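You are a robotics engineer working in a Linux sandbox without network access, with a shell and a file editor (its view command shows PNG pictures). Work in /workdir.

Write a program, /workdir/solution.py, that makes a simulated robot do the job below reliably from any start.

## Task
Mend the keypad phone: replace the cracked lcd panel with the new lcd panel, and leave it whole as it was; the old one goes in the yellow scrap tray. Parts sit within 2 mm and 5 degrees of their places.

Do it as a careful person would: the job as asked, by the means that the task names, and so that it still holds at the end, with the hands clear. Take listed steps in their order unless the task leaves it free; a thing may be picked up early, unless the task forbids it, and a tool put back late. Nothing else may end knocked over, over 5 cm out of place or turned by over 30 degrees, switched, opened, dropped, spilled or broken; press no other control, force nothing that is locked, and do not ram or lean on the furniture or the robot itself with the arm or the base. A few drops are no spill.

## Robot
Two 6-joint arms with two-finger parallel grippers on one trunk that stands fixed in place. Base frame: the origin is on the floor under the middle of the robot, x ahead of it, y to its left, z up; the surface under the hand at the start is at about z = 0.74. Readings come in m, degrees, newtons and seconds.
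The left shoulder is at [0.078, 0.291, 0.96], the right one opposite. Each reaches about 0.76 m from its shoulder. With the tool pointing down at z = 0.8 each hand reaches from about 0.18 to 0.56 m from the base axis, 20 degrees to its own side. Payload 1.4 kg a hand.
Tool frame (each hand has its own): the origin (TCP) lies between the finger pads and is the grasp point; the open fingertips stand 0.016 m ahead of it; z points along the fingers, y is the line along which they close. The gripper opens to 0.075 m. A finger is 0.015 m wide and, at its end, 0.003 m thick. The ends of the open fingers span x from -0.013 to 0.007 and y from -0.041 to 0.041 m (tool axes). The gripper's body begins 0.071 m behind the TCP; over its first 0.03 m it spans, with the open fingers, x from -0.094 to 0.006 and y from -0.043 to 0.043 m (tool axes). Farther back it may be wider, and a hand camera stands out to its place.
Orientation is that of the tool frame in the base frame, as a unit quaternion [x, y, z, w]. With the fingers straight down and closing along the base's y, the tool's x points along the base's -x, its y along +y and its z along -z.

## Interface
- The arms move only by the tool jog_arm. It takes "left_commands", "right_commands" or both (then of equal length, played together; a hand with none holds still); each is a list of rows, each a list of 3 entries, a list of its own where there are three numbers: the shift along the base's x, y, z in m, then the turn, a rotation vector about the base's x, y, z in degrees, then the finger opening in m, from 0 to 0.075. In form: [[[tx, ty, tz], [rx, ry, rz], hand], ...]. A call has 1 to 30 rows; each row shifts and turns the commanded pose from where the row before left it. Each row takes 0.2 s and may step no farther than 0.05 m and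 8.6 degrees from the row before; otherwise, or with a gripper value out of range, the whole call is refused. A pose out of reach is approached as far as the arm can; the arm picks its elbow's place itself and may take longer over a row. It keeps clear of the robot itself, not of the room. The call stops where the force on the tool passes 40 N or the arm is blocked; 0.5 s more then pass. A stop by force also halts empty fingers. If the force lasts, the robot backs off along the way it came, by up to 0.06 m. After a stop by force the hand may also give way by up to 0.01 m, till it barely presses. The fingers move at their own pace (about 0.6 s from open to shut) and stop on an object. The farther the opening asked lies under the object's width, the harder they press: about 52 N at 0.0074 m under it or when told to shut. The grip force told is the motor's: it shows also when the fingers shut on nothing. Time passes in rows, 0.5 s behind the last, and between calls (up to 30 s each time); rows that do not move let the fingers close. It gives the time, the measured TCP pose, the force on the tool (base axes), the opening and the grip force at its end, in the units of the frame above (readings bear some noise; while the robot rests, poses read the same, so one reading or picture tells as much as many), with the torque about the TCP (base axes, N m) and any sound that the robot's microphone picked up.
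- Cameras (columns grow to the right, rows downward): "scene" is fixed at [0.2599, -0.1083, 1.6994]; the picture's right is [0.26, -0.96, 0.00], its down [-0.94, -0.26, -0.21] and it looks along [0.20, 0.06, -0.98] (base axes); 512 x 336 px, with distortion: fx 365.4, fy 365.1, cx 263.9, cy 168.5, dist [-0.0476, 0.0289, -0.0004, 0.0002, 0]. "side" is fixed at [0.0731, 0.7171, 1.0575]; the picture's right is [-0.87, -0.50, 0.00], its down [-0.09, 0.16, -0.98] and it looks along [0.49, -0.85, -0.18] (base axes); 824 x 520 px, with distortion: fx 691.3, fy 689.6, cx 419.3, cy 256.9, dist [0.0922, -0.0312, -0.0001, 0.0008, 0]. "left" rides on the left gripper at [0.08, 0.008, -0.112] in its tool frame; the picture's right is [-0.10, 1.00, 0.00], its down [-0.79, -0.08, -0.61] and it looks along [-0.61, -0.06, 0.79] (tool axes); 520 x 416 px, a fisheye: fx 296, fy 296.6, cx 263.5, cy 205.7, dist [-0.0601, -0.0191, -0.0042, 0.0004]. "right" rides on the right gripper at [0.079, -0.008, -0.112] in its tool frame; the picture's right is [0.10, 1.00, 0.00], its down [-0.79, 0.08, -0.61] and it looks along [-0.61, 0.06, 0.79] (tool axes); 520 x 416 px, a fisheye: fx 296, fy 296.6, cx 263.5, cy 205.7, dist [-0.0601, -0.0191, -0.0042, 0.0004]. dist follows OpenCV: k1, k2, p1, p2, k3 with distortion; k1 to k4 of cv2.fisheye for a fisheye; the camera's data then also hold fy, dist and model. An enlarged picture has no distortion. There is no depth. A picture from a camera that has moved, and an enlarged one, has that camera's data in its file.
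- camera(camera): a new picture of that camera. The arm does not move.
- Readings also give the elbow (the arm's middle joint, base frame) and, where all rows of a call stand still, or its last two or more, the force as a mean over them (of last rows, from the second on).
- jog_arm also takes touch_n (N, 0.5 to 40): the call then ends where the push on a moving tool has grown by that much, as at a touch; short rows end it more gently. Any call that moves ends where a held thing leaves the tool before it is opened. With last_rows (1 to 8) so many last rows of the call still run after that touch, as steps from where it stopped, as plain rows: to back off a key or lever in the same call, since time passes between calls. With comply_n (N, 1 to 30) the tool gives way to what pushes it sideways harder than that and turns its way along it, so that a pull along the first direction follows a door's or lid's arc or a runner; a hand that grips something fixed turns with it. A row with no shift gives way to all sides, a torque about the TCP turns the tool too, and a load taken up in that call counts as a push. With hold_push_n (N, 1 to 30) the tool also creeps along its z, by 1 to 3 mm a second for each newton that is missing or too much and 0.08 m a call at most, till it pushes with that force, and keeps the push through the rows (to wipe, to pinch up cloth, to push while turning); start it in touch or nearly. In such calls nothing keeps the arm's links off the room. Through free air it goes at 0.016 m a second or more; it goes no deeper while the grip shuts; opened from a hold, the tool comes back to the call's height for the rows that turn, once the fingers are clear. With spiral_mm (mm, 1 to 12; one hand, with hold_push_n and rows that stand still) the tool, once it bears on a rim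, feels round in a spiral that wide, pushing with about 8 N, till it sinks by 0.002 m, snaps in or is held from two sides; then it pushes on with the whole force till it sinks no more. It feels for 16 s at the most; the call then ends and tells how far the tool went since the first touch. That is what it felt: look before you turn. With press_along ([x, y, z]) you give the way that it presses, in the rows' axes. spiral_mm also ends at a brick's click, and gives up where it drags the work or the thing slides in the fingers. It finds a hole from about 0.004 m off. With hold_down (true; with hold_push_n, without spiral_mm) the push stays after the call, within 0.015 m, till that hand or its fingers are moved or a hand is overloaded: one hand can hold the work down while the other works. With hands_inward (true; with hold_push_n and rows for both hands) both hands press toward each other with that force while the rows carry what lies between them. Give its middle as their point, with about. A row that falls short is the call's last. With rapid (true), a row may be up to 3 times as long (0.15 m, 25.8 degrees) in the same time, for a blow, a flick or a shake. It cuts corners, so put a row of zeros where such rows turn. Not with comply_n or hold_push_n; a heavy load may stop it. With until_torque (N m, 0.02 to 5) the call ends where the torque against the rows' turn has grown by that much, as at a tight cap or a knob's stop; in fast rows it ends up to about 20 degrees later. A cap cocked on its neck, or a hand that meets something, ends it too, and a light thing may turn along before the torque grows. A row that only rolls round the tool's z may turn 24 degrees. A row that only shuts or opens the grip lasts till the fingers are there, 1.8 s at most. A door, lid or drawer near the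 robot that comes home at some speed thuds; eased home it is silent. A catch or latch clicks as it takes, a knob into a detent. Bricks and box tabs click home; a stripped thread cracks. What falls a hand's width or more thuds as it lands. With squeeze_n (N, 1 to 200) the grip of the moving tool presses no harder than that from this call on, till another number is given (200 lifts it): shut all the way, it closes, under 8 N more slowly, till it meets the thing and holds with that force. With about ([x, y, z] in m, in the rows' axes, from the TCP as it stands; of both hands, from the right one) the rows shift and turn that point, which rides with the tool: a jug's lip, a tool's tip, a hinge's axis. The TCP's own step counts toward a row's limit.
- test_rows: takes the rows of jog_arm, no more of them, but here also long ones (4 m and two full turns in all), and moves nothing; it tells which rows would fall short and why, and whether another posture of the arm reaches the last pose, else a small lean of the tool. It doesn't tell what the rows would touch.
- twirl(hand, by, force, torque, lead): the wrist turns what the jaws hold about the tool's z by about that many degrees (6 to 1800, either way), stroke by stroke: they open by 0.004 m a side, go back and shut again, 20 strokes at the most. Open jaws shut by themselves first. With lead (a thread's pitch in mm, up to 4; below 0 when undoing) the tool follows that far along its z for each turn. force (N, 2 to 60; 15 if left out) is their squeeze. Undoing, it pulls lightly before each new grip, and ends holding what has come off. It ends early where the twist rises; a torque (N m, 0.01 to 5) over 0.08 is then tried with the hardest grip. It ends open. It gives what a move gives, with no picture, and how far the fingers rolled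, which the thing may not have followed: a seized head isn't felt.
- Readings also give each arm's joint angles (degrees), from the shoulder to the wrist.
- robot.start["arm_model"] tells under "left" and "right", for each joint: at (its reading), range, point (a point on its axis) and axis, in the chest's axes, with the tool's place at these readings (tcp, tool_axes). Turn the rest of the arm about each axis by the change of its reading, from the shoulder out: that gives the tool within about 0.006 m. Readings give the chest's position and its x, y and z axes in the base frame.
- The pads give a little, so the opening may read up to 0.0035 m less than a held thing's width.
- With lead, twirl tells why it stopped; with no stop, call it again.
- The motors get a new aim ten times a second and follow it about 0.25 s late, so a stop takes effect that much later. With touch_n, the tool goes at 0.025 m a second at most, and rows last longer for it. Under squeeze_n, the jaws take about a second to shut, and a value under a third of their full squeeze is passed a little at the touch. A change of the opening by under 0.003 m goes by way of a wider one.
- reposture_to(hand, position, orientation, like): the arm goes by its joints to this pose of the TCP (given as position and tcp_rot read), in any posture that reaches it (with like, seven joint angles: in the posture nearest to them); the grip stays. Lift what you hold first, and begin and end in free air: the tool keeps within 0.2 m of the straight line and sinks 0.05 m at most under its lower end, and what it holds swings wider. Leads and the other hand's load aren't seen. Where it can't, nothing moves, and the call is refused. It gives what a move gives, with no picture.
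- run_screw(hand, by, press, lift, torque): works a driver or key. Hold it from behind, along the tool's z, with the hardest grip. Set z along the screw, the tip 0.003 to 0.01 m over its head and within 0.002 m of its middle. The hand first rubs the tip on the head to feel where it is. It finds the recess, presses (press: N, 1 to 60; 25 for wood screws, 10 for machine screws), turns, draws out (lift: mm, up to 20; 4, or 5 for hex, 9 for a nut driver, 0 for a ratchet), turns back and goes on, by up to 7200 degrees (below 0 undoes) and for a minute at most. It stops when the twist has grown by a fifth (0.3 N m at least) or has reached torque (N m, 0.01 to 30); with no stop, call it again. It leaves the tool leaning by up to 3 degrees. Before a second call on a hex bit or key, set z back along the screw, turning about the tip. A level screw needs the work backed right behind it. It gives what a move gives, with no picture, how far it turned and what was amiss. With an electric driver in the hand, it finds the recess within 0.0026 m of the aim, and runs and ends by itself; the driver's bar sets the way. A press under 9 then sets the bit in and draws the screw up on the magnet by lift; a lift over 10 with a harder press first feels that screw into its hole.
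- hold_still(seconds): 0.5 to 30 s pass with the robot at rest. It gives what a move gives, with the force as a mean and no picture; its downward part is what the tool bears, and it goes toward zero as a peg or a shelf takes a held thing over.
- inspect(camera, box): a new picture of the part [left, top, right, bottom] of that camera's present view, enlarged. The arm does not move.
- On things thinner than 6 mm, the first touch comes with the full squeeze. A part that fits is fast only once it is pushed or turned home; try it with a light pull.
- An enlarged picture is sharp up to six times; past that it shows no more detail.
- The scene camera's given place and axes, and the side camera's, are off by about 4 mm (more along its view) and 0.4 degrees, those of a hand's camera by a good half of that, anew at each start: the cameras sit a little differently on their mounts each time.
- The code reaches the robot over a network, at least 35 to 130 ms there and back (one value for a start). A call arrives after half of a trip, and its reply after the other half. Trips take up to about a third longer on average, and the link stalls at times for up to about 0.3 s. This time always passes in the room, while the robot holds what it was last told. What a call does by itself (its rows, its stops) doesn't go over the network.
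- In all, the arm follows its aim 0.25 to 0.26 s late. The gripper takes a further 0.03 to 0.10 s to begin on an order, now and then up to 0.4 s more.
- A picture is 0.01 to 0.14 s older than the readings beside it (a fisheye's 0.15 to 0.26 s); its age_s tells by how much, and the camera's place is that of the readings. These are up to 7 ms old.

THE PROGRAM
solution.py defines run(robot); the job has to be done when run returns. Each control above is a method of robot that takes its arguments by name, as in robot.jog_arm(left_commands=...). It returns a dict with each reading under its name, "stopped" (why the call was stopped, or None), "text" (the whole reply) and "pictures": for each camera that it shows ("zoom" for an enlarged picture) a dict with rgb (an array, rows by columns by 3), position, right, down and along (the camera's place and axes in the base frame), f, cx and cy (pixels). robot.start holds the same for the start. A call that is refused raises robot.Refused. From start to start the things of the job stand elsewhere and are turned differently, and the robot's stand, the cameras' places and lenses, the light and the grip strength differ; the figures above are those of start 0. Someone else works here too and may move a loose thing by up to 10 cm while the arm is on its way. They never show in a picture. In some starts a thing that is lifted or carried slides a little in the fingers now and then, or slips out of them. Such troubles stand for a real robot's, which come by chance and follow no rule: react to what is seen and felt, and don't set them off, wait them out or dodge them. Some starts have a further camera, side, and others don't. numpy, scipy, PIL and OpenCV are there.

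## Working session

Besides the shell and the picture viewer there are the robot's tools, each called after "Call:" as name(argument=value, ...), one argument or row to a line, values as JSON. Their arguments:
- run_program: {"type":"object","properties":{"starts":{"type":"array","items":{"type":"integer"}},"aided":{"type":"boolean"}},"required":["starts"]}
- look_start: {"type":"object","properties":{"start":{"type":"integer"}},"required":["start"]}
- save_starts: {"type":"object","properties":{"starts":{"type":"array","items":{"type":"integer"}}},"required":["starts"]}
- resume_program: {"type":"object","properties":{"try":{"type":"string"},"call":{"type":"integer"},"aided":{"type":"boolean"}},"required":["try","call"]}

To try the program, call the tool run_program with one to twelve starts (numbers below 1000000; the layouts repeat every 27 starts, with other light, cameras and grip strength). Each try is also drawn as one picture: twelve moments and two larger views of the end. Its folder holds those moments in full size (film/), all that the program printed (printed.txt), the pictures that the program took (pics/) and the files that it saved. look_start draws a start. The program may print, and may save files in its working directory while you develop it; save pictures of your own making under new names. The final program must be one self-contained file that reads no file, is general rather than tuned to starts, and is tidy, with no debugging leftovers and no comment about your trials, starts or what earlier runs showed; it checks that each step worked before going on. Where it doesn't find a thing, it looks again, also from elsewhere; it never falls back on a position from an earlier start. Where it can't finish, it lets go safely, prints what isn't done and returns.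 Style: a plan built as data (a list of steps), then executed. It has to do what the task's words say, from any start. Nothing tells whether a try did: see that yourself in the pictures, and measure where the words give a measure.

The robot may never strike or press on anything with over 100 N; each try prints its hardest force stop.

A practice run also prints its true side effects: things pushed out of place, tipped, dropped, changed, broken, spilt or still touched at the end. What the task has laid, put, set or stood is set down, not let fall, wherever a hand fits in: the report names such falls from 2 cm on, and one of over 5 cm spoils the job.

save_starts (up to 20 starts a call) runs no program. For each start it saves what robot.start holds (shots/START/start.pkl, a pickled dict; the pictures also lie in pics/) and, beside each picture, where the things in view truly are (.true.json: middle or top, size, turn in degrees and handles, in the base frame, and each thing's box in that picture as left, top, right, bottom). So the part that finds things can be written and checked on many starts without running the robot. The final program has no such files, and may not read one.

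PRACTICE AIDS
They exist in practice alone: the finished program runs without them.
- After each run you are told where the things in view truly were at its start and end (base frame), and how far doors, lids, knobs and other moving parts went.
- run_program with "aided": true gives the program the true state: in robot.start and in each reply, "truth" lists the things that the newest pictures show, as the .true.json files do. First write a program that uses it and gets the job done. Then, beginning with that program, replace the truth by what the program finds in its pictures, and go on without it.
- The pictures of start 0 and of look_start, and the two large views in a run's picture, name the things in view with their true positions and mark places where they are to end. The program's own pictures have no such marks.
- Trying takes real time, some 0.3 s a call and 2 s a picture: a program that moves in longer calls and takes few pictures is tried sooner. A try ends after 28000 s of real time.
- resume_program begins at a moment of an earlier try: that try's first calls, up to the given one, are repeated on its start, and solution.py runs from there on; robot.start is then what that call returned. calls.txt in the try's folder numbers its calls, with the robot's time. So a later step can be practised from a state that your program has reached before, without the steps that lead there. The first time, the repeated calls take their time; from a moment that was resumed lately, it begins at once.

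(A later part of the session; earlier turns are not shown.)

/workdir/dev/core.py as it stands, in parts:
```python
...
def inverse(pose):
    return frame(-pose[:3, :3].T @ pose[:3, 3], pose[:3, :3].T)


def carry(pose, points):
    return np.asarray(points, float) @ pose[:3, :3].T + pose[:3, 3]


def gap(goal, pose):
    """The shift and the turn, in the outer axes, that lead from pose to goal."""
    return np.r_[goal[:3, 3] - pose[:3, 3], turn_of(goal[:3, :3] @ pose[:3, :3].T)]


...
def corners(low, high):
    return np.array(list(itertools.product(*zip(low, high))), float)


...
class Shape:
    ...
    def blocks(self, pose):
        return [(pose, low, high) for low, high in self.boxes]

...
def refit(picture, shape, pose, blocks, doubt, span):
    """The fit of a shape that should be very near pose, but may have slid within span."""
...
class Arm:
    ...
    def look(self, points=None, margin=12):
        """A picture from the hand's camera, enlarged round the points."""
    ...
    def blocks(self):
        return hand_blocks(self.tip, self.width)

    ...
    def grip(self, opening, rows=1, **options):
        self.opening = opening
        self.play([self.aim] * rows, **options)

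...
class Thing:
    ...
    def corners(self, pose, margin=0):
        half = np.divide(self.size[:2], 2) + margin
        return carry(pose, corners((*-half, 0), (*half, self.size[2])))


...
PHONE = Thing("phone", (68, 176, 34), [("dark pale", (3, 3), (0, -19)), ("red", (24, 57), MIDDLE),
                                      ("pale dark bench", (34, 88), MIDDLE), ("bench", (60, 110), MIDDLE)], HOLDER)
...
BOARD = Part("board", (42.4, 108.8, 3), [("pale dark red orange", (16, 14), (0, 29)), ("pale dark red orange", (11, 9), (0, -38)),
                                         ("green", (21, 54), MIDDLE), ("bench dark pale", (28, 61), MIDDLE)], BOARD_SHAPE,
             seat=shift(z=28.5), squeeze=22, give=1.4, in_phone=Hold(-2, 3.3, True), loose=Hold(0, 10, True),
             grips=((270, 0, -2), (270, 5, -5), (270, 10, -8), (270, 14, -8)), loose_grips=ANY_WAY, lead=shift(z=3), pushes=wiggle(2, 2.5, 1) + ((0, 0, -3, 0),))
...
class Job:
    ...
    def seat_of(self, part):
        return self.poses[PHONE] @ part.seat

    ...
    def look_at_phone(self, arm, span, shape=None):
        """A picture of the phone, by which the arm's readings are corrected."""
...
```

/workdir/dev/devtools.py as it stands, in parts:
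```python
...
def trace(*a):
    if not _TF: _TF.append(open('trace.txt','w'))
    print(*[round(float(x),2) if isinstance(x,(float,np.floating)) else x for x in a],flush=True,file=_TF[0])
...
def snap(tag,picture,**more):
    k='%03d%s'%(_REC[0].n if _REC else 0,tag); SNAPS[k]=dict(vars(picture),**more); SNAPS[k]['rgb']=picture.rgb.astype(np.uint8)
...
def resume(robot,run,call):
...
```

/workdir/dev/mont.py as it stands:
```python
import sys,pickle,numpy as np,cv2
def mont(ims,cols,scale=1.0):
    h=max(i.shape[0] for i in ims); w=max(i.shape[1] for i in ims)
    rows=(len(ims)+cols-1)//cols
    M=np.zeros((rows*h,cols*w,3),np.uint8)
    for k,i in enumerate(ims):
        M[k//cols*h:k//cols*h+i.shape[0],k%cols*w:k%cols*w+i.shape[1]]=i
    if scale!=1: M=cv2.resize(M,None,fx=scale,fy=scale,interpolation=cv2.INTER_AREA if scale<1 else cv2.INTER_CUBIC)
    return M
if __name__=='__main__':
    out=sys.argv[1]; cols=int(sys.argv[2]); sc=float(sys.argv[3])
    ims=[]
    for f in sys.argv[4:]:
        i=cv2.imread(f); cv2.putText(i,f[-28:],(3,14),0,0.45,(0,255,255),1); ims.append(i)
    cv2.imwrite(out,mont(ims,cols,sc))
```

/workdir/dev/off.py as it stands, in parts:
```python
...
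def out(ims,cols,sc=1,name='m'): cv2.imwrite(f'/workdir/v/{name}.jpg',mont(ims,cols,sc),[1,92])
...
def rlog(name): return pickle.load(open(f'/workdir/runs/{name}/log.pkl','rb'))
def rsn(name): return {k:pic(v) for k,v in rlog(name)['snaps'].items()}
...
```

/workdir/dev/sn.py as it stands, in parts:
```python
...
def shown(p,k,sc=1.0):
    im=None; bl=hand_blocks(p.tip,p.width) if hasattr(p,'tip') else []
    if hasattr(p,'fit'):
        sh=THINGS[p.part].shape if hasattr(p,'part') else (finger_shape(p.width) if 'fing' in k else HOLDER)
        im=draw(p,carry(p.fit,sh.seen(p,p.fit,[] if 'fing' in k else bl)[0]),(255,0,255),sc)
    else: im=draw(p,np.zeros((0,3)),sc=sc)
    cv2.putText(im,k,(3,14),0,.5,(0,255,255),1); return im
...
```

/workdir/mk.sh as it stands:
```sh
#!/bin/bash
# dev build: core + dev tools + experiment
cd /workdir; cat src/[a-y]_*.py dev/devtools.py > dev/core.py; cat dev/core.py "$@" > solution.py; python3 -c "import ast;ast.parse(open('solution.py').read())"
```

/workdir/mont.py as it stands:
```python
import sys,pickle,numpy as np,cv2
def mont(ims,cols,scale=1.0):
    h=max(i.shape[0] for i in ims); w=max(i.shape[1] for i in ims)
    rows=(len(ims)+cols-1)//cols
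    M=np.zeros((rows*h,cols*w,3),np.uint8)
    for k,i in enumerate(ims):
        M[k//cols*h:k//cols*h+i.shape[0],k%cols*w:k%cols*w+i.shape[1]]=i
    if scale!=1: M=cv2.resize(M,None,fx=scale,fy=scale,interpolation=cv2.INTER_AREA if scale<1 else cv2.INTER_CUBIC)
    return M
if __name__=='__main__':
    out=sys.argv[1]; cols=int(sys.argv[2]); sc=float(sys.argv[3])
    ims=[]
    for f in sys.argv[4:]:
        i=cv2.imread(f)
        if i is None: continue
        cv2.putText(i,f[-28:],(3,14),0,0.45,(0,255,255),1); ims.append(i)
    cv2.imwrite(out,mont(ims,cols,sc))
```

```bash
cd /workdir && ls dev | head -100; cat dev/devtools.py dev/ehead.py dev/all.py dev/e16.py dev/rec.sh dev/sum.sh dev/r.sh dev/sn.py dev/lg.py; nproc
```

```text
__pycache__
all.py
core.py
devtools.py
e1.py
e10.py
e11.py
e12.py
e13.py
e14.py
e15.py
e16.py
e2.py
e3.py
e4.py
e5.py
e6.py
e7.py
e8.py
e9.py
ed.py
ehead.py
fit.py
kin.py
lab.py
lg.py
mont.py
off.py
plot.py
r.sh
rec.sh
res.py
slides.py
sn.py
sub.py
sum.sh
t1.py
t10.py
t11.py
t12.py
t13.py
t14.py
t15.py
t16.py
t17.py
t18.py
t19.py
t2.py
t20.py
t21.py
t22.py
t23.py
t24.py
t25.py
t26.py
t27.py
t28.py
t29.py
t3.py
t30.py
t4.py
t5.py
t6.py
t7.py
t8.py
t9.py
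trace.txt
import pickle as _pk, os as _os
np.set_printoptions(precision=2,suppress=True,linewidth=250,floatmode='fixed')
_TF=[]; _REC=[]
def trace(*a):
    if not _TF: _TF.append(open('trace.txt','w'))
    print(*[round(float(x),2) if isinstance(x,(float,np.floating)) else x for x in a],flush=True,file=_TF[0])
_TG=[]
def trace2(*a):
    if not _TG: _TG.append(open('trace2.txt','w'))
    print(_REC[0].n if _REC else '',*a,flush=True,file=_TG[0])
THINGS={t.name:t for t in (PHONE,TRAY,*PARTS)}
def arm_state(a): return {k:v for k,v in vars(a).items() if k not in('robot','lens','reply','play')}
def job_state(j):
    d={k:v for k,v in vars(j).items() if k not in('robot','arms','scene','poses','load','bare','strange','fast','astray','misses','travel')}
    d2=dict(fast=[t.name for t in j.fast])
    return dict(arms=[arm_state(a) for a in j.arms],poses={t.name:p for t,p in j.poses.items()},load=j.load and (j.load.arm.side,j.load.part.name,j.load.grip,j.load.held),more=d,sets=d2,astray={t.name:p for t,p in j.astray.items()},bare=None if j.bare is None else np.packbits([j.bare,j.strange]))
class Recorder:
    def __init__(s,robot): s.r=robot; s.start=robot.start; s.Refused=robot.Refused; s.log=[]; s.n=0; s.job=None; s.states={}; _REC.append(s)
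    def keep(s):
        if s.job: s.states[s.n]=_pk.dumps(job_state(s.job))
    def __getattr__(s,name):
        def f(**kw):
            s.keep()
            r=getattr(s.r,name)(**kw); s.n+=1
            s.log.append((name,kw,{k:v for k,v in r.items() if k!='pictures'}))
            if r.get('stopped') or r.get('heard'): trace('  [call %d]'%s.n,r.get('stopped'),r.get('heard'))
            return r
        return f
SNAPS={}
def snap(tag,picture,**more):
    k='%03d%s'%(_REC[0].n if _REC else 0,tag); SNAPS[k]=dict(vars(picture),**more); SNAPS[k]['rgb']=picture.rgb.astype(np.uint8)
def save_all(rec):
    rec.keep(); _pk.dump(dict(start=rec.start,log=rec.log,snaps=SNAPS,states=rec.states,room=(rec.job.bare,rec.job.strange) if rec.job else None),open('log.pkl','wb'))
def show(a,tag=''): trace(tag,'n',a.robot.n,'tip',a.tip[:3,3],'aim-q',a.aim-a.joints,'F',a.force,'w',a.width)
def resume(robot,run,call):
    d=_pk.load(open('/workdir/runs/%s/log.pkl'%run,'rb')); robot.start=d['start']; robot.n=call
    st=_pk.loads(d['states'][call]); j=robot.job=Job(robot); j.bare,j.strange=d["room"]; j.__dict__.update(st['more'])
    for a,v in zip(j.arms,st['arms']): a.__dict__.update(v)
    j.poses={THINGS[k]:p for k,p in st['poses'].items()}
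    if st['load']: j.load=Load(j.arms[st['load'][0]=='right'],THINGS[st['load'][1]],*st['load'][2:])
    j.fast={THINGS[n] for n in st['sets']['fast']}; j.astray={THINGS[k]:p for k,p in st.get('astray',{}).items()}
    if st.get('bare') is not None: j.bare,j.strange=np.unpackbits(st['bare'])[:2*j.bare.size].reshape(2,*j.bare.shape)>0
    return j
def steps(job,first=0,last=99):
    for step in PLAN[first:last]:
        trace('=====',step[0],'n',job.robot.n)
        if not carry_out(job,*step): print('not done:',step[0]); trace('GAVE UP'); return
    trace('===== end n',job.robot.n)
def fixed(job,cam,tag,lo,hi,M=None):
    P=Picture(job.robot.start['pictures'][cam]); p=Picture(job.robot.inspect(camera=cam,box=P.box_round(carry(job.poses[PHONE] if M is None else M,corners(lo,hi)),5))['pictures']['zoom']); snap(tag,p)

def dropping(job,choose,salt=0):
    "opens the fingers in mid-carry where choose(part, count, rng) gives a share of the way"
    rng=np.random.default_rng(int(job.scene.rgb.sum())%100003+salt); counts={}; travel=job.travel
    def trav(arm,goal):
        if not job.load: return travel(arm,goal)
        part=job.load.part; counts[part]=counts.get(part,0)+1; share=choose(part,counts[part],rng)
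        if share is None: return travel(arm,goal)
        play=arm.play
        def cut(aims,**o):
            del arm.play; k=max(1,int(share*(len(aims)-4))); aims=np.array(aims[:k+3])
            poses=[arm.forward(a)[0]@inverse(TCP_TO_TIP) for a in (arm.aim,*aims)]
            rows=[[(s[:3]/1000).tolist(),s[3:].tolist(),0.0 if i<k else (arm.width+3)/1000] for i,s in enumerate(gap(b,a) for a,b in zip(poses,poses[1:]))]
            for f in range(0,len(rows),30): arm.read(job.robot.jog_arm(**{arm.side+'_commands':rows[f:f+30]},rapid=True))
            arm.aim=aims[-1]; arm.opening=arm.width; arm.stopped=bool(arm.reply['stopped'])
            trace('DROPPED',part.name,share,carry(inverse(job.poses[PHONE]),job.load.pose[:3,3]),'n',job.robot.n)
            raise Trouble('dropped on purpose')
        arm.play=cut
        return travel(arm,goal)
    job.travel=trav
def run(robot):
    import traceback
    rec=Recorder(robot)
    try: main(rec)
    except Exception as e: trace('CRASH',traceback.format_exc()); print('CRASH',repr(e)[:200])
    save_all(rec)
def main(robot):
    job=robot.job=Job(robot); steps(job)
def main(robot):
    job=robot.job=Job(robot); dropping(job,lambda part,n,rng: rng.uniform(0.1,0.7) if n==1 else None)
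    steps(job,0,5)
#!/bin/bash
for d in "$@"; do for r in /workdir/runs/${d}*; do echo "## $(basename $r)"; grep -a "TROUBLE\|GAVE\|CRASH\|DROPPED\|TIDY\|SHOVE\|  wide\|LOOSE" $r/trace.txt | grep -av "on purpose" | sed 's/  */ /g; s/\[ /[/g; s/\(\.[0-9]\)[0-9]\([] ]\)/\1\2/g; s/TROUBLE .* the \(.* arm was\|fingers missed\)/TROUBLE \1/' | cut -c1-150; done; done
#!/bin/bash
for d in "$@"; do for r in /workdir/runs/${d}_*; do echo "## $(basename $r)"; grep -a "=====\|TROUBLE\|GAVE\|\[call\|CRASH\|DROPPED" $r/trace.txt | sed 's/===== //; s/^\([a-z]* [a-z]* [a-z]* [a-z]*\)[a-z ,]* n \([0-9]*\)$/\1@\2/' | tr '\n' ';' | cut -c1-1800; echo; grep -a -A12 Traceback $r/printed.txt | tail -8; done; done
#!/bin/bash
# r.sh run call first [last] : build a resuming solution
cat > /workdir/dev/res.py <<X
def main(robot):
    job=resume(robot,'$1',$2); steps(job,$3,${4:-99})
X
/workdir/mk.sh dev/ehead.py dev/res.py
# usage: sn.py run key [key...] : draws the fits of the snaps whose names start with the keys
from off import *
def shown(p,k,sc=1.0):
    im=None; bl=hand_blocks(p.tip,p.width) if hasattr(p,'tip') else []
    if hasattr(p,'fit'):
        sh=THINGS[p.part].shape if hasattr(p,'part') else (finger_shape(p.width) if 'fing' in k else HOLDER)
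        im=draw(p,carry(p.fit,sh.seen(p,p.fit,[] if 'fing' in k else bl)[0]),(255,0,255),sc)
    else: im=draw(p,np.zeros((0,3)),sc=sc)
    cv2.putText(im,k,(3,14),0,.5,(0,255,255),1); return im
if __name__=='__main__':
    S=rsn(sys.argv[1]); keys=sys.argv[2:]
    if not keys: print(list(S))
    else:
        ks=[k for q in keys for k in S if k.startswith(q) or q==k[3:]]
        out([shown(S[k],k,1.0 if len(ks)>4 else 1.5) for k in ks],3 if len(ks)>4 else 2)
from off import *
d=rlog(sys.argv[1]); L=d['log']; a,b=int(sys.argv[2]),int(sys.argv[3]); base=min(d['states']) if d['states'] else 0
for c in range(a,b+1):
    if c-1-base>=len(L): break
    n,kw,r=L[c-1-base]
    side='left' if 'left_commands' in kw else 'right' if 'right_commands' in kw else kw.get('camera',kw.get('hand'))
    if n in('inspect','camera'): print(c,n,side); continue
    st=pickle.loads(d['states'][c]) if c in d['states'] else None
    print(c,n,side,len(kw.get(side+'_commands',[])),'t',r['time'],r[side+'_position'],r[side+'_joint angles'],'aim',st and st['arms'][side=='right']['aim'],'F',r[side+'_contact_force'],'w',r[side+'_gripper_width'],r['stopped'] or '',[(k,v) for k,v in r.items() if 'reach' in k or 'heard' in k or 'short' in k or 'clear' in k])
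2
```

```bash
cd /workdir && ls runs | tail -12; grep -an "PICK board" -A22 runs/041*/trace.txt | head -60 | cut -c1-220
```

```text
036_start10
036_start13
036_start18
036_start21
036_start22
036_start4
036_start9
037_start9
038_start9
039_start9
040_start2
041_start2
92:PICK board left (270, 0, -2) n 164
93-  sync left 0.84 135 [-0.68 -1.84  0.01  0.08 -0.03 -0.16]
94-  see board 0.93 137 moved [ 0.41  0.07  0.01  0.37  0.20 -0.00] at [534.13 138.50 768.51] tilt 0.42 seat [ 0.41  0.07  0.01  0.37  0.20 -0.00]
95-  lined [ 0.39 -0.27  0.56  0.22  0.29 -0.05] n 169
96-  sync left 0.96 132 [-1.01  1.46 -1.10  0.08  0.12  0.14]
97-  see board 0.83 121 moved [-0.05 -0.07  0.19 -0.03 -0.15  0.03] at [534.08 138.43 768.70] tilt 0.34 seat [0.36 0.00 0.20 0.34 0.05 0.02]
98-  lined [ 1.42  0.02 -0.87  0.42 -0.93  0.11] n 172
99-  sync left 0.92 131 [ 1.56  0.37  1.09 -0.04 -0.16  0.05]
100-  see board 0.77 102 moved [ 0.02 -0.08 -0.15  0.15 -0.31  0.02] at [534.11 138.36 768.55] tilt 0.56 seat [ 0.38 -0.07  0.05  0.49 -0.26  0.04]
101-  lined [ 0.05 -0.03 -0.40  0.53 -0.20 -0.33] n 175
102-  sync left 0.96 134 [-0.26 -1.17  0.09 -0.06 -0.02 -0.12]
103-  see board 0.85 117 moved [ 0.02 -0.03  0.08 -0.28  0.53 -0.02] at [534.12 138.32 768.63] tilt 0.34 seat [ 0.40 -0.11  0.13  0.21  0.27  0.01]
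104-   land 5 5 sank 5.35 ahead [ 0.06  3.08  0.30 -0.28  0.08  0.01] lag 1.59 push 1.7 F [-4.00  1.30  6.20]
105-  grip 41.2 n 178 [ 0.43  1.07  0.52  0.07 -0.47  0.36]
106-  load board 0.72 92 w 41.2 moved [-0.06  0.30 -0.92  0.03  0.33  0.11] held [ 0.02 -3.37 -1.08 -0.10  0.14 -0.46]
107-SET DOWN board [390.00  54.00 740.00] n 181
108-DROPPED board 0.22 [-27.49 -35.96  46.85] n 182
109-TROUBLE take out the board dropped on purpose n 182
110-search board 0.88 [544.00 148.00 740.00] 0.0
111-  outline 0.84 [530.69 134.52 781.06] -0.49 5.96
112-  sync left 0.97 157 [ 0.17 -1.05 -0.13  0.07  0.22 -0.11]
113-  see board 0.96 141 moved [  2.92   4.19 -12.69   0.49   0.04   0.55] at [533.61 138.71 768.36] tilt 0.49 seat [-0.11  0.28 -0.14  0.49  0.05  0.01]
114-TIDY board [-0.11  0.28 28.36] [0.49 0.05 0.06] merit 2.0 left (270, 0, -2) crowding 0 n 191
--
117:PICK board left (270, 0, -2) n 191
118-  sync left 0.8 129 [ 0.01  0.77 -0.15 -0.14 -0.17  0.12]
119-  see board 0.95 140 moved [-0.13 -0.05  0.26 -0.34 -0.22 -0.05] at [533.49 138.66 768.62] tilt 0.23 seat [-0.24  0.23  0.12  0.15 -0.18 -0.03]
120-  lined [ 0.63  0.55  0.27  0.18  0.52 -0.20] n 196
121-  sync left 0.95 133 [ 0.07  1.21 -0.02  0.08 -0.02  0.12]
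122-  see board 0.84 115 moved [-0.09 -0.04  0.11  0.05 -0.05  0.04] at [533.40 138.62 768.72] tilt 0.3 seat [-0.32  0.19  0.22  0.20 -0.23  0.01]
123-   land 5 5 sank 6.21 ahead [ 0.07  3.03  0.22 -0.09  0.08 -0.07] lag 1.6 push 1.7 F [-5.40  1.70  5.80]
124-  grip 38.4 n 199 [ 0.34 -1.85  1.03 -0.27 -0.75  0.02]
125-TROUBLE take out the board the fingers missed the board n 199
126-  sync left 0.87 158 [ 0.25 -0.15 -0.08  0.07  0.02  0.01]
127-  see board 0.8 118 moved [-5.71 -1.06  0.91  2.09  0.84  6.62] at [527.69 137.56 769.63] tilt 2.39 seat [-6.03 -0.87  1.13  2.30  0.63  6.62]
128-TIDY board [-6.03 -0.86 29.63] [2.30 0.62 6.67] merit 2.0 left (270, 0, -2) crowding 0 n 203
129-  home? [  0.37  -2.90  -0.91 -12.15  -3.72   3.53   0.08   1.99  -1.27 -12.44   1.18   3.17]
130:PICK board left (270, 0, -2) n 203
131-  sync left 0.85 139 [ 0.22  0.94 -0.08  0.00 -0.07  0.06]
132-  see board 0.8 117 moved [-0.08  0.12 -0.02  0.14 -0.58 -0.11] at [527.61 137.68 769.61] tilt 2.41 seat [-6.11 -0.75  1.11  2.41  0.04  6.52]
133-  lined [ 0.46 -1.72  0.57  1.01  0.60 -0.13] n 207
134-  sync left 0.9 120 [-0.29 -1.77  0.27 -0.09 -0.02 -0.17]
135-  poor 0.68 [527.69 137.61 769.86]
136-  wide 0.66 97 [527.69 137.60 769.89]
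137-  see board 0.68 100 moved [ 0.08 -0.06  0.25 -0.15  0.25 -0.00] at [527.69 137.61 769.86] tilt 2.3 seat [-6.04 -0.82  1.36  2.28  0.30  6.51]
138-  lined [ 0.25 -1.02 -0.15  0.66  0.66 -0.06] n 210
139-  sync left 0.88 113 [-0.26  0.29  0.11  0.07  0.01 -0.01]
140-  poor 0.66 [527.67 137.60 769.96]
141-  wide 0.65 96 [527.67 137.57 769.96]
142-  see board 0.66 97 moved [-0.01 -0.01  0.10  0.03  0.20  0.04] at [527.67 137.60 769.96] tilt 2.37 seat [-6.05 -0.83  1.46  2.31  0.50  6.55]
143-TROUBLE take out the board the board is not where it was n 212
144-search board 0.78 [538.00 146.00 740.00] 7.5
145-  outline 0.85 [528.17 137.87 768.92] 6.47 2.2
146-search board 0.74 [546.00 108.00 740.00] -165.0
147-  outline 0.4 [545.70 103.68 727.99] -177.63 6.27
148-search board 0.82 [538.00 146.00 740.00] 7.5
149-  outline 0.83 [528.79 138.39 767.40] 6.7 2.41
150-search board 0.8 [542.00 108.00 740.00] -172.5
151-  outline 0.39 [551.71 103.97 731.69] -174.23 3.8
152-search board 0.51 [516.00 244.00 740.00] -165.0
```

```bash
cd /workdir && for r in runs/03[0-9]* runs/04*; do grep -a "PICK board" -A18 $r/trace.txt | grep -a "grip\|land" | head -3 | awk -v r=$(basename $r) '/grip/{print r, $0; exit}'; done | cut -c1-140 | tail -50
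```

```text
030_start0   grip 41.3 n 68 [-0.31 -1.06 -1.05 -0.67  0.39 -0.55]
030_start1   grip 41.0 n 68 [ 0.30 -1.67  0.39  0.76 -0.36 -0.13]
030_start2   grip 47.6 n 62 [ 0.14 -0.00  1.78 -0.35  0.28  0.07]
030_start3   grip 41.4 n 72 [-0.08 -0.75  0.04 -0.07 -0.71  0.06]
030_start4   grip 41.1 n 70 [-0.04 -0.48 -0.00  0.35  0.21 -0.02]
030_start6   grip 25.4 n 107 [  2.00   0.73   1.46   0.28 -14.02   0.56]
030_start7   grip 41.2 n 64 [-0.92 -0.96 -0.49 -0.37 -0.25  0.02]
030_start8   grip 41.3 n 130 [-0.29  1.07 -0.46  0.05  0.36  0.05]
032_start0   grip 41.5 n 62 [ 0.11  1.69  1.39 -1.21 -0.63  0.39]
032_start1   grip 41.6 n 63 [ 0.18  0.17  1.60 -0.68 -0.56  0.16]
032_start11   grip 41.2 n 66 [ 0.38  0.26  0.95 -0.86 -0.83  0.06]
032_start12   grip 41.4 n 68 [-0.22 -0.30  0.57 -0.56 -0.35  0.18]
032_start15   grip 41.4 n 63 [ 0.23  0.80  1.71 -0.93 -0.81  0.15]
032_start21   grip 41.0 n 74 [ 0.28  0.71  0.12 -1.20 -0.32  0.72]
032_start3   grip 41.3 n 66 [ 0.22  3.52  0.37 -0.50 -0.48  0.39]
032_start5   grip 41.5 n 71 [ 0.35  2.24  0.92 -0.55 -0.76  0.46]
032_start6   grip 41.2 n 65 [ 0.33  3.00  0.89 -1.05 -0.39  0.63]
032_start7   grip 41.3 n 62 [ 0.31  2.71  1.09 -0.65 -0.37  0.38]
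032_start8   grip 41.3 n 66 [ 0.08  0.43  0.16 -0.38 -0.36 -0.06]
032_start9   grip 41.5 n 64 [ 0.66  1.79  1.47  0.72 -0.89  0.30]
035_start2   grip 41.0 n 71 [-0.19 -1.71  0.49 -0.15 -0.17 -0.09]
036_start1   grip 43.4 n 69 [-0.87  0.82  2.13  0.60 -1.01  0.23]
036_start10   grip 41.5 n 71 [ 0.65 -0.26  2.14  0.51 -1.06  0.03]
036_start13   grip 43.9 n 69 [-0.90 -0.08  1.30 -0.45 -0.63  0.05]
036_start18   grip 41.4 n 65 [ 0.43  1.64  0.71 -1.22 -0.19  0.40]
036_start21   grip 41.5 n 69 [-0.22 -0.23 -0.38 -0.70 -0.52  0.23]
036_start22   grip 41.2 n 69 [ 0.11 -1.40  0.82 -0.69 -1.07  0.02]
036_start4   grip 43.5 n 71 [-1.85 -0.44  1.77 -0.66 -0.99 -0.13]
036_start9   grip 41.2 n 81 [ 0.46  1.76  1.38  0.24 -0.94  0.49]
037_start9   grip 41.5 n 156 [-0.88  0.16  0.46 -0.11 -0.40 -0.01]
040_start2   grip 41.0 n 131 [ 0.26 -1.15  0.56 -1.14 -0.79  0.13]
041_start2   grip 41.2 n 178 [ 0.43  1.07  0.52  0.07 -0.47  0.36]grep: runs/034_start0/trace.txt: No such file or directory
grep: runs/034_start10/trace.txt: No such file or directory
grep: runs/034_start13/trace.txt: No such file or directory
grep: runs/034_start14/trace.txt: No such file or directory
grep: runs/034_start2/trace.txt: No such file or directory
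grep: runs/034_start22/trace.txt: No such file or directory
grep: runs/034_start4/trace.txt: No such file or directory
grep: runs/034_start7/trace.txt: No such file or directory
```

```bash
cd /workdir/dev && python3 lg.py 041_start2 193 201 | cut -c1-330; python3 sn.py 041_start2 | tr ',' '\n' | grep -a "'1[7-9]\|'20" | tr '\n' ' '; ls ../runs/041_start2 ../runs/041_start2/film; cat off.py
```

```text
193 inspect left
194 jog_arm left 5 t 268.4 [0.5286, 0.1379, 0.7989] [14.4, 55.9, 0.0, 63.6, 59.5, 90.9, 101.2] aim [ 14.04  55.84  62.89  60.05  91.00 100.73] F [1.8, -0.5, -1.0] w 0.0459  []
195 jog_arm left 2 t 269.4 [0.5311, 0.1385, 0.7914] [14.4, 56.8, 0.0, 63.6, 58.3, 91.4, 101.2] aim [ 14.20  57.05  63.00  58.68  91.44 100.89] F [-0.6, -0.6, -0.3] w 0.0459  []
196 jog_arm left 2 t 270.3 [0.5303, 0.1377, 0.7879] [14.5, 57.1, 0.0, 63.8, 57.9, 91.4, 100.9] aim [ 14.25  57.26  63.02  58.48  91.31 100.73] F [2.7, -0.9, 0.2] w 0.0459  []
197 inspect left
198 jog_arm left 9 t 273.1 [0.5287, 0.1385, 0.7817] [14.4, 58.0, 0.0, 63.6, 58.0, 91.3, 101.0] aim [ 14.21  61.05  63.16  58.31  91.37 100.66] F [-5.4, 1.7, 5.8] w 0.0459  []
199 jog_arm left 1 t 278.7 [0.5276, 0.1383, 0.7817] [14.4, 58.1, 0.0, 63.4, 58.4, 91.0, 100.9] aim [ 14.21  61.05  63.16  58.31  91.37 100.66] F [-4.5, 2.0, 7.0] w 0.0384  []
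200 jog_arm left 1 t 279.6 [0.5243, 0.1381, 0.7813] [14.4, 58.3, 0.0, 63.3, 59.2, 90.6, 100.7] aim [ 14.21  61.05  63.16  58.31  91.37 100.66] F [-4.3, 1.1, 6.8] w 0.0463  []
201 jog_arm left 6 t 281.4 [0.5198, 0.1396, 0.7966] [14.3, 56.9, 0.0, 62.3, 62.6, 90.5, 100.7] aim [ 14.08  56.48  60.70  63.31  90.59 100.46] F [-1.0, -0.2, -0.6] w 0.0464  []
 '170phone'  '170see'  '173phone'  '173see'  '176phone'  '176see'  '181load'  '189found'  '191phone'  '191see'  '193phone'  '193see'  '197phone'  '197see'  '203phone'  '203see'  '205phone'  '205see'  '208phone'  '209wide'  '209see' ../runs/041_start2:
calls.txt
film
film.png
log.pkl
pics
printed.txt
solution.py
trace.txt
trace2.txt

../runs/041_start2/film:
00_0s.png
01_31s.png
02_58s.png
03_84s.png
04_108s.png
05_136s.png
06_167s.png
07_211s.png
08_270s.png
09_343s.png
10_428s.png
11_528s.png
import sys,pickle,json,glob
sys.path.insert(0,'/workdir/dev'); sys.path.insert(0,'/workdir')
from core import *
from mont import mont
def start(s): return pickle.load(open(f'/workdir/shots/{s}/start.pkl','rb'))
def things(s):
    th={}
    for f in glob.glob(f'/workdir/shots/{s}/pics/*.true.json'):
        for t in json.load(open(f))['things']: th[t['name']]=t
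    return th
def log(run):
    g=sorted(glob.glob(f'/workdir/runs/{run}*/log.pkl')); return pickle.load(open(g[0],'rb'))
def pic(d):
    p=Picture.__new__(Picture); p.__dict__.update(d); p.rgb=p.rgb.astype(np.float32); return p
def snaps(run): return {k:pic(v) for k,v in log(run)['snaps'].items()}
def ortho(p,M,z,xr,yr,res=0.1,gain=1,tick=5,label=''):
    "view of the plane z of the frame M; columns along +y, rows along +x"
    X,Y=np.meshgrid(np.arange(xr[0],xr[1],res),np.arange(yr[0],yr[1],res),indexing='ij')
    u=p.project(carry(M,np.c_[X.ravel(),Y.ravel(),np.full(X.size,z)])).reshape(*X.shape,2).astype(np.float32)
    im=cv2.remap(p.rgb[...,::-1].astype(np.uint8),u[...,0],u[...,1],cv2.INTER_CUBIC)
    if gain!=1: im=(255*(im/255.)**(1/gain)).astype(np.uint8)
    im=np.ascontiguousarray(im); st=max(1,tick//5)
    for y in range(int(np.ceil(yr[0])),int(yr[1])):
        if y%st: continue
        c=int(round((y-yr[0])/res)); cv2.line(im,(c,0),(c,12 if y%tick==0 else 5),(0,255,255),1)
        if y%tick==0: cv2.putText(im,str(y),(c-8,24),0,.38,(0,255,255),1)
    for x in range(int(np.ceil(xr[0])),int(xr[1])):
        if x%st: continue
        c=int(round((x-xr[0])/res)); cv2.line(im,(0,c),(12 if x%tick==0 else 5,c),(0,255,255),1)
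        if x%tick==0: cv2.putText(im,str(x),(14,c+4),0,.38,(0,255,255),1)
    if label: cv2.putText(im,label,(40,im.shape[0]-8),0,.5,(255,0,255),1)
    return im
def draw(p,P,col=(0,255,0),sc=2,im=None,gain=1):
    if im is None:
        im=cv2.resize(p.rgb[...,::-1].astype(np.uint8),None,fx=sc,fy=sc,interpolation=cv2.INTER_CUBIC)
        if gain!=1: im=(255*(im/255.)**(1/gain)).astype(np.uint8)
    for u in p.project(P):
        if np.abs(u).max()<5000: cv2.circle(im,tuple(np.round(((u+.5)*sc-.5)*16).astype(int)),18,col,-1,cv2.LINE_AA,4)
    return im
def out(ims,cols,sc=1,name='m'): cv2.imwrite(f'/workdir/v/{name}.jpg',mont(ims,cols,sc),[1,92])
F0=shift(530,92,740)
from scipy.optimize import least_squares
def shapefit(S,Ms,model,s0,free,rngs=(8,5,3,2,2),blocks=lambda k:(),refine=(),own=lambda s:()):
    "S: name->Picture, Ms: name->pose of the model. Fits shape parameters (and poses named in refine)."
    s=dict(s0); Ms=dict(Ms); groups=sorted(set(refine.values())) if refine else []
    for rng in rngs:
        obs={}
        for k,M in Ms.items():
            p=S[k]; o=model(s).at(M); eye=p.pose[:3,3]; sight=eye-o.points
            facing=(sight*o.outward).sum(1)/np.linalg.norm(sight,axis=1); u=p.project(o.points)
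            bl=list(blocks(k))+[(M,a,b) for a,b in own(s)]+(hand_blocks(p.tip,getattr(p,'width',75)) if hasattr(p,'tip') else [])
            ok=(facing<o.slack)&p.holds(u,6)&~screened(eye,o.points,bl)
            t=p.project(o.points+0.05*o.along)-u; n=t[:,::-1]*(1,-1)/(np.linalg.norm(t,axis=1)[:,None]+1e-9)
            off,st=find_edges(p,u,n,rng); ok&=st>2.5
            obs[k]=((u+n*off[:,None])[ok],n[ok],ok)
        def res(x):
            t=dict(s); t.update(zip(free,x)); P=model(t).points; r=[]
            for k,M in Ms.items():
                e,n,ok=obs[k]
                if k in refine: i=groups.index(refine[k]); M=M@nudged(x[len(free)+6*i:len(free)+6*i+6])
                if ok.any(): r.append(((S[k].project(carry(M,P[ok]))-e)*n).sum(1))
            r.append(0.1*(x[:len(free)]-[s0[f] for f in free])); r.append(x[len(free):]*0.3)
            return np.concatenate(r)
        o=least_squares(res,np.r_[[s[f] for f in free],np.zeros(6*len(groups))],loss='cauchy',f_scale=max(0.4,rng/5),max_nfev=20)
        s.update(zip(free,o.x))
        for k in refine:
            i=groups.index(refine[k]); Ms[k]=Ms[k]@nudged(o.x[len(free)+6*i:len(free)+6*i+6])
    print({f:round(float(s[f]),2) for f in free},'med',round(np.median(np.abs(o.fun)),2),len(o.fun))
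    return s,Ms
def rlog(name): return pickle.load(open(f'/workdir/runs/{name}/log.pkl','rb'))
def rsn(name): return {k:pic(v) for k,v in rlog(name)['snaps'].items()}
def tpose(t,z=None): c=np.array(t.get('centre',t.get('top')))*1000; return frame((c[0],c[1],740 if z is None else z),turn((0,0,t['yaw']+90)))
```

```bash
cd /workdir/dev && python3 - <<'E'
from sn import *
S=rsn('041_start2')
out([shown(S[k],k,1.3) for k in ('176see','197see','203see','181load')],2)
E
```

```text
(no output)
```

View /workdir/v/m.jpg

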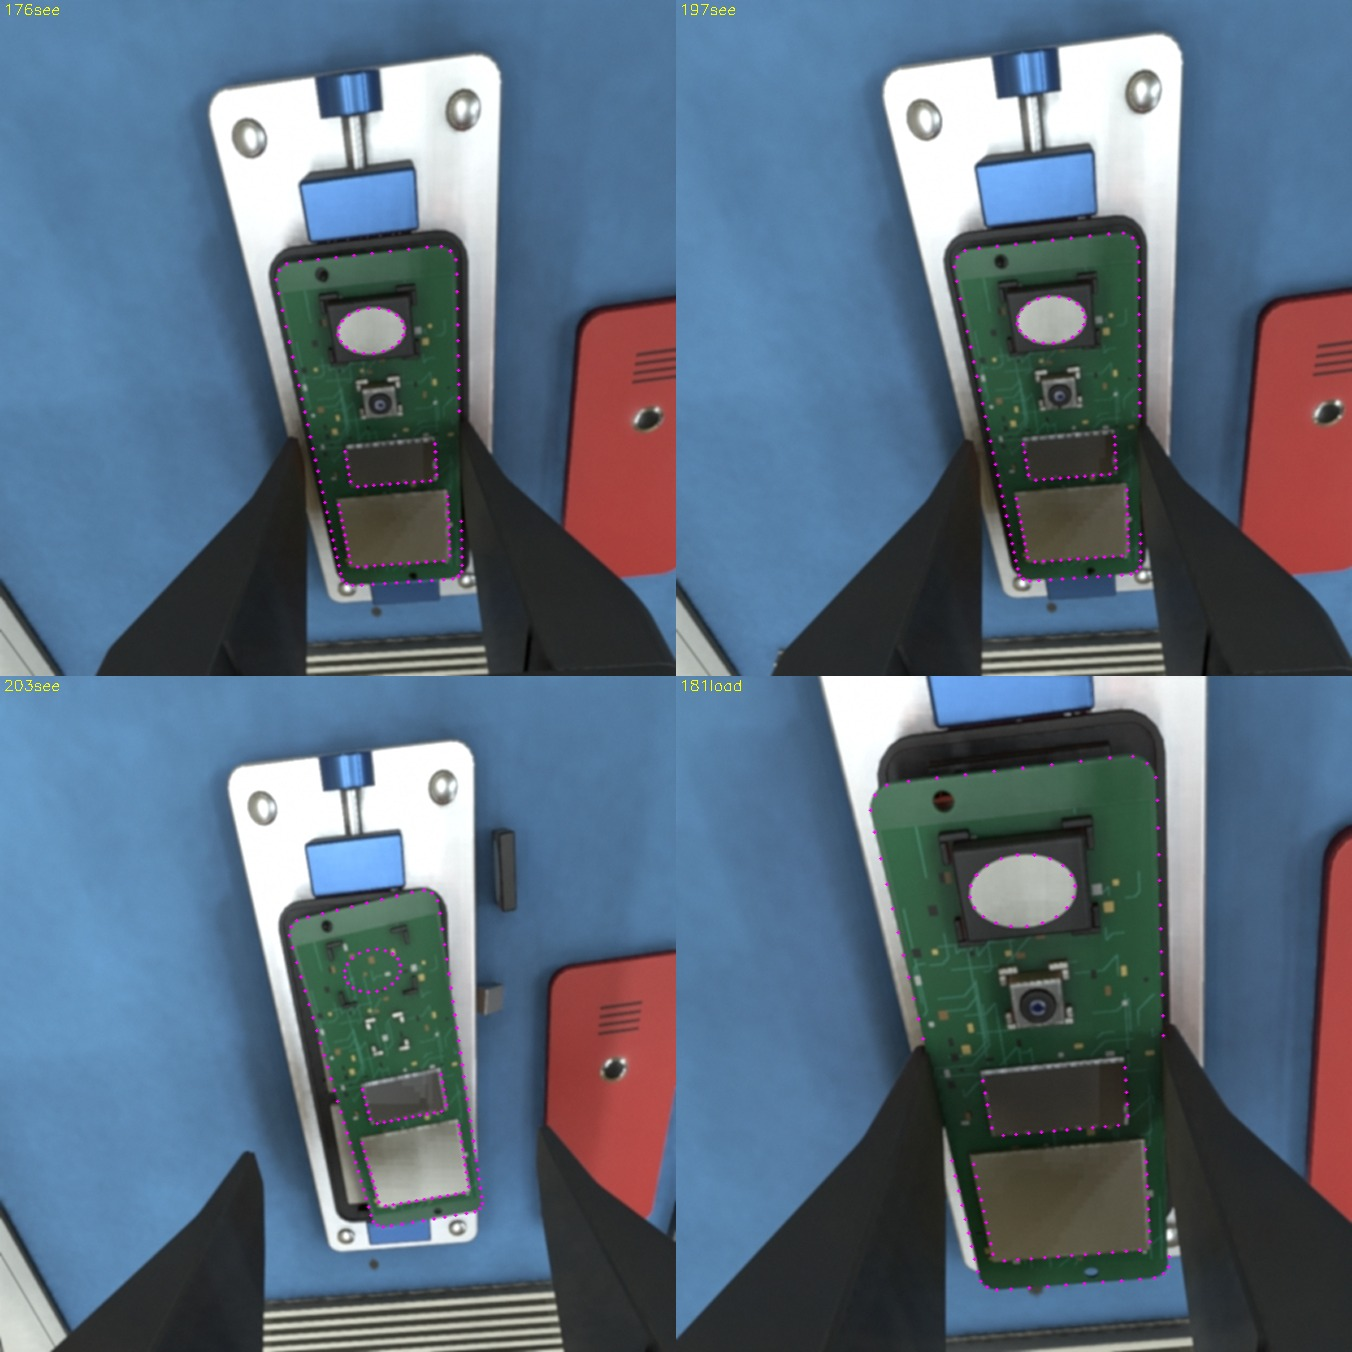

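```bash
cd /workdir/dev && python3 lg.py 041_start2 175 180 | cut -c1-260; python3 - <<'E'
from off import *
d=rlog('041_start2')
for c in (178,199,200): print(d['log'][c-1][1], d['log'][c-1][2]['text'][:900]); print()
print(list(d['start']['pictures']))
E
cat > e17.py <<'E'
def main(robot):
    job=resume(robot,'041_start2',198); arm=job.arms[0]; part=BOARD
    def peek(tag):
        F=job.poses[PHONE]
        p=job.look_at_phone(arm,6)
        q=arm.look(carry(arm.tip,corners((-8,-26,-3),(8,26,3))),5); snap(tag,q,tip=arm.tip,width=arm.width)
        fit=refit(p,part.shape,job.seat_of(part),job.blocks(arm),(3,3,1,2,1,3),8)
        ends=carry(inverse(F)@arm.tip,[(0,-arm.width/2,0),(0,arm.width/2,0)])
        trace(tag,'w',arm.width,'ends',ends.ravel(),'board',fit.share,gap(fit.pose,job.seat_of(part)),'F',arm.force,arm.reply['left_grip_force'])
    peek('landed')
    arm.grip(0,squeeze_n=22); peek('shut')
E
cd .. && ./mk.sh dev/ehead.py dev/e17.py
```

```text
175 jog_arm left 2 t 236.2 [0.5303, 0.1356, 0.787] [14.6, 57.6, 0.0, 63.2, 58.2, 90.8, 100.8] aim [ 14.30  57.64  62.49  58.70  90.88 100.61] F [-1.5, 0.3, 0.3] w 0.0451  []
176 inspect left
177 jog_arm left 9 t 238.9 [0.5284, 0.1363, 0.7816] [14.5, 58.4, 0.0, 62.9, 58.5, 90.7, 100.8] aim [ 14.27  61.54  62.51  58.68  90.87 100.53] F [-4.0, 1.3, 6.2] w 0.0451  []
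178 jog_arm left 1 t 240.1 [0.5284, 0.1361, 0.7818] [14.5, 58.7, 0.0, 62.2, 59.1, 90.6, 100.8] aim [ 14.27  61.54  62.51  58.68  90.87 100.53] F [-3.2, 1.2, 7.5] w 0.0412  []
179 jog_arm left 9 t 242.5 [0.5239, 0.1375, 0.7945] [14.5, 57.9, 0.0, 60.9, 62.6, 90.6, 100.8] aim [ 14.19  57.21  59.84  62.85  90.66 100.51] F [0.9, -0.5, -0.9] w 0.0412  []
180 jog_arm left 6 t 244.2 [0.5296, 0.1355, 0.7993] [14.5, 57.7, 0.0, 60.0, 62.4, 90.6, 100.8] aim [ 14.19  57.07  59.84  62.81  90.66 100.51] F [3.4, -0.6, -0.4] w 0.0412  []
{'left_commands': [[[0.0, 0.0, 0.0], [-2.4675970590370314e-15, 2.8548293225904993e-14, 1.9114637737391955e-14], 0.0]], 'rapid': True, 'squeeze_n': 22} time: 240.1
left_position: [0.5284, 0.1361, 0.7818]
left_tcp_rot: [-0.684, 0.73, 0.003, 0.004]
left_contact_force: [-3.2, 1.2, 7.5]
left_mean force: [-4.84, 1.23, 6.41]
left_moment: [0.06, -0.15, 0.06]
left_gripper_width: 0.0412
left_grip_force: 18.8
left_joint angles: [14.5, 58.7, 0.0, 62.2, 59.1, 90.6, 100.8]
left_elbow: [0.2991, 0.2368, 1.1]
right_position: [0.1981, -0.4515, 0.96]
right_tcp_rot: [0.405, 0.914, 0.009, -0.016]
right_contact_force: [-0.6, 0.3, 0.5]
right_mean force: [0.09, 0.07, -0.08]
right_moment: [-0.01, 0.01, -0.01]
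right_gripper_width: 0.0751
right_grip_force: 0.1
right_joint angles: [-47.8, -2.8, 0.0, 112.3, 72.6, 89.8, -0.1]
right_elbow: [0.0631, -0.3038, 1.2262]
left joints allow a turn about the tool's z of: [70.0, -10.0]
chest position: [-0.0001, -0.0, 0.96]
chest axes: [[1.0, 0.0, 0.0001], [0.0, 1.0, 0.0], [-0.0001, 0.0, 1.0]]

{'left_commands': [[[0.0, 0.0, 0.0], [2.40801312607611e-13, 6.741463584641844e-17, -2.8236802123779157e-17], 0.0]], 'rapid': True, 'squeeze_n': 22} time: 278.7
left_position: [0.5276, 0.1383, 0.7817]
left_tcp_rot: [-0.685, 0.728, 0.003, 0.007]
left_contact_force: [-4.5, 2.0, 7.0]
left_mean force: [-4.0, 1.49, 6.7]
left_moment: [0.08, 0.09, 0.0]
left_gripper_width: 0.0384
left_grip_force: 19.3
left_joint angles: [14.4, 58.1, 0.0, 63.4, 58.4, 91.0, 100.9]
left_elbow: [0.2968, 0.2391, 1.0968]
right_position: [0.1982, -0.4515, 0.9599]
right_tcp_rot: [0.405, 0.914, 0.01, -0.016]
right_contact_force: [0.2, -0.7, 0.2]
right_mean force: [-0.13, 0.03, 0.13]
right_moment: [-0.03, 0.03, 0.0]
right_gripper_width: 0.0751
right_grip_force: 0.1
right_joint angles: [-47.8, -2.8, 0.0, 112.3, 72.6, 89.7, -0.1]
right_elbow: [0.0631, -0.3038, 1.2262]
left joints allow a turn about the tool's z of: [70.0, -10.0]
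chest position: [-0.0001, -0.0, 0.96]
chest axes: [[1.0, 0.0, 0.0001], [0.0, 1.0, 0.0], [-0.0001, 0.0, 1.0]]

{'left_commands': [[[0.0, 0.0, 0.0], [2.40801312607611e-13, 6.741463584641844e-17, -2.8236802123779157e-17], 0.0464]], 'rapid': True} time: 279.6
left_position: [0.5243, 0.1381, 0.7813]
left_tcp_rot: [-0.685, 0.729, 0.008, 0.001]
left_contact_force: [-4.3, 1.1, 6.8]
left_mean force: [-3.95, 1.22, 6.69]
left_moment: [0.05, -0.14, 0.0]
left_gripper_width: 0.0463
left_grip_force: 0.0
left_joint angles: [14.4, 58.3, 0.0, 63.3, 59.2, 90.6, 100.7]
left_elbow: [0.298, 0.2396, 1.098]
right_position: [0.1982, -0.4515, 0.9599]
right_tcp_rot: [0.405, 0.914, 0.01, -0.016]
right_contact_force: [-0.5, -1.1, 0.4]
right_mean force: [0.02, -0.03, 0.16]
right_moment: [0.03, 0.05, -0.05]
right_gripper_width: 0.0751
right_grip_force: 0.0
right_joint angles: [-47.8, -2.8, 0.0, 112.3, 72.6, 89.7, -0.1]
right_elbow: [0.0631, -0.3038, 1.2262]
left joints allow a turn about the tool's z of: [70.0, -10.0]
chest position: [-0.0001, -0.0, 0.96]
chest axes: [[1.0, 0.0, 0.0001], [0.0, 1.0, 0.0], [-0.0001, 0.0, 1.0]]

['scene', 'right', 'left', 'side']
```

Call:
resume_program(
  try="041_start2",
  call=198,
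)

```text
start 2: the program ran to its end; ended at 280 s after 5 calls; force stops 0; side effects: kp front is still touched; kp board is still touched; picture: runs/042_start2/film.png
truly, at the start (base frame, m): new lcd panel middle [0.456, -0.069, 0.742], turned -82.0 degrees; front housing middle [0.53, 0.142, 0.768], turned -90.0 degrees; rear housing middle [0.53, 0.142, 0.772], turned -90.0 degrees; red back cover middle [0.53, 0.142, 0.777], turned -90.0 degrees; scrap tray top [0.584, -0.059, 0.744], turned -77.0 degrees; purple cell middle [0.455, -0.183, 0.772], turned 98.0 degrees; purple cell middle [0.455, -0.233, 0.772], turned 145.0 degrees; purple cell middle [0.505, -0.183, 0.772], turned -90.0 degrees; purple cell middle [0.455, -0.283, 0.772], turned -168.0 degrees; purple cell middle [0.505, -0.233, 0.772], turned -43.0 degrees; purple cell middle [0.505, -0.283, 0.772], turned 4.0 degrees; purple cell middle [0.455, -0.333, 0.772], turned -121.0 degrees; yellow scrap tray middle [0.584, -0.059, 0.752], turned -77.0 degrees; purple cell middle [0.505, -0.333, 0.772], turned 51.0 degrees; blue control board middle [0.59, -0.258, 0.755], turned -92.0 degrees
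truly, at the end (base frame, m): new lcd panel middle [0.456, -0.069, 0.742], turned -82.0 degrees; green main board middle [0.515, 0.142, 0.786], turned -90.0 degrees; tiny loudspeaker middle [0.488, 0.106, 0.747], turned -81.0 degrees; camera module middle [0.486, 0.124, 0.743], turned -92.0 degrees; white flat battery middle [0.382, 0.214, 0.749], turned -90.0 degrees; front housing middle [0.53, 0.142, 0.768], turned -90.0 degrees; rear housing middle [0.382, 0.194, 0.745], turned -90.0 degrees; red back cover middle [0.444, 0.172, 0.743], turned -88.0 degrees; cracked lcd panel middle [0.53, 0.118, 0.767], turned -90.0 degrees; scrap tray top [0.584, -0.059, 0.744], turned -77.0 degrees; yellow scrap tray middle [0.584, -0.059, 0.752], turned -77.0 degrees; leaflet middle [0.797, 0.138, 0.873], turned -95.0 degrees; purple cell middle [0.505, -0.183, 0.772], turned -90.0 degrees; purple cell middle [0.455, -0.183, 0.772], turned 98.0 degrees; purple cell middle [0.455, -0.333, 0.772], turned -121.0 degrees; purple cell middle [0.455, -0.283, 0.772], turned -168.0 degrees
```

```bash
cd /workdir/dev && cat ../runs/042_start2/trace.txt; python3 - <<'E'
from sn import *
S=rsn('042_start2'); print(list(S))
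out([shown(S[k],k,1.3) for k in S],2)
E
```

```text
  sync left 0.88 119 [ 0.68 -0.55  1.85 -0.08 -0.16 -0.10]
landed w 45.9 ends [ 24.20  -0.16  27.51 -21.70  -0.10  27.48] board 0.47 [-2.75 -3.27 -3.13  2.26  1.22  0.14] F [-5.40  1.70  5.80] 0.1
  sync left 0.88 112 [-0.28 -0.11 -0.25  0.02 -0.01 -0.05]
shut w 38.7 ends [ 19.04  -0.48  27.22 -19.66  -0.39  27.48] board 0.54 [-2.69  2.53 -3.44  0.69 -0.05 -0.06] F [-5.30  1.30  6.20] 19.2
['199phone', '200landed', '202phone', '203shut']
```

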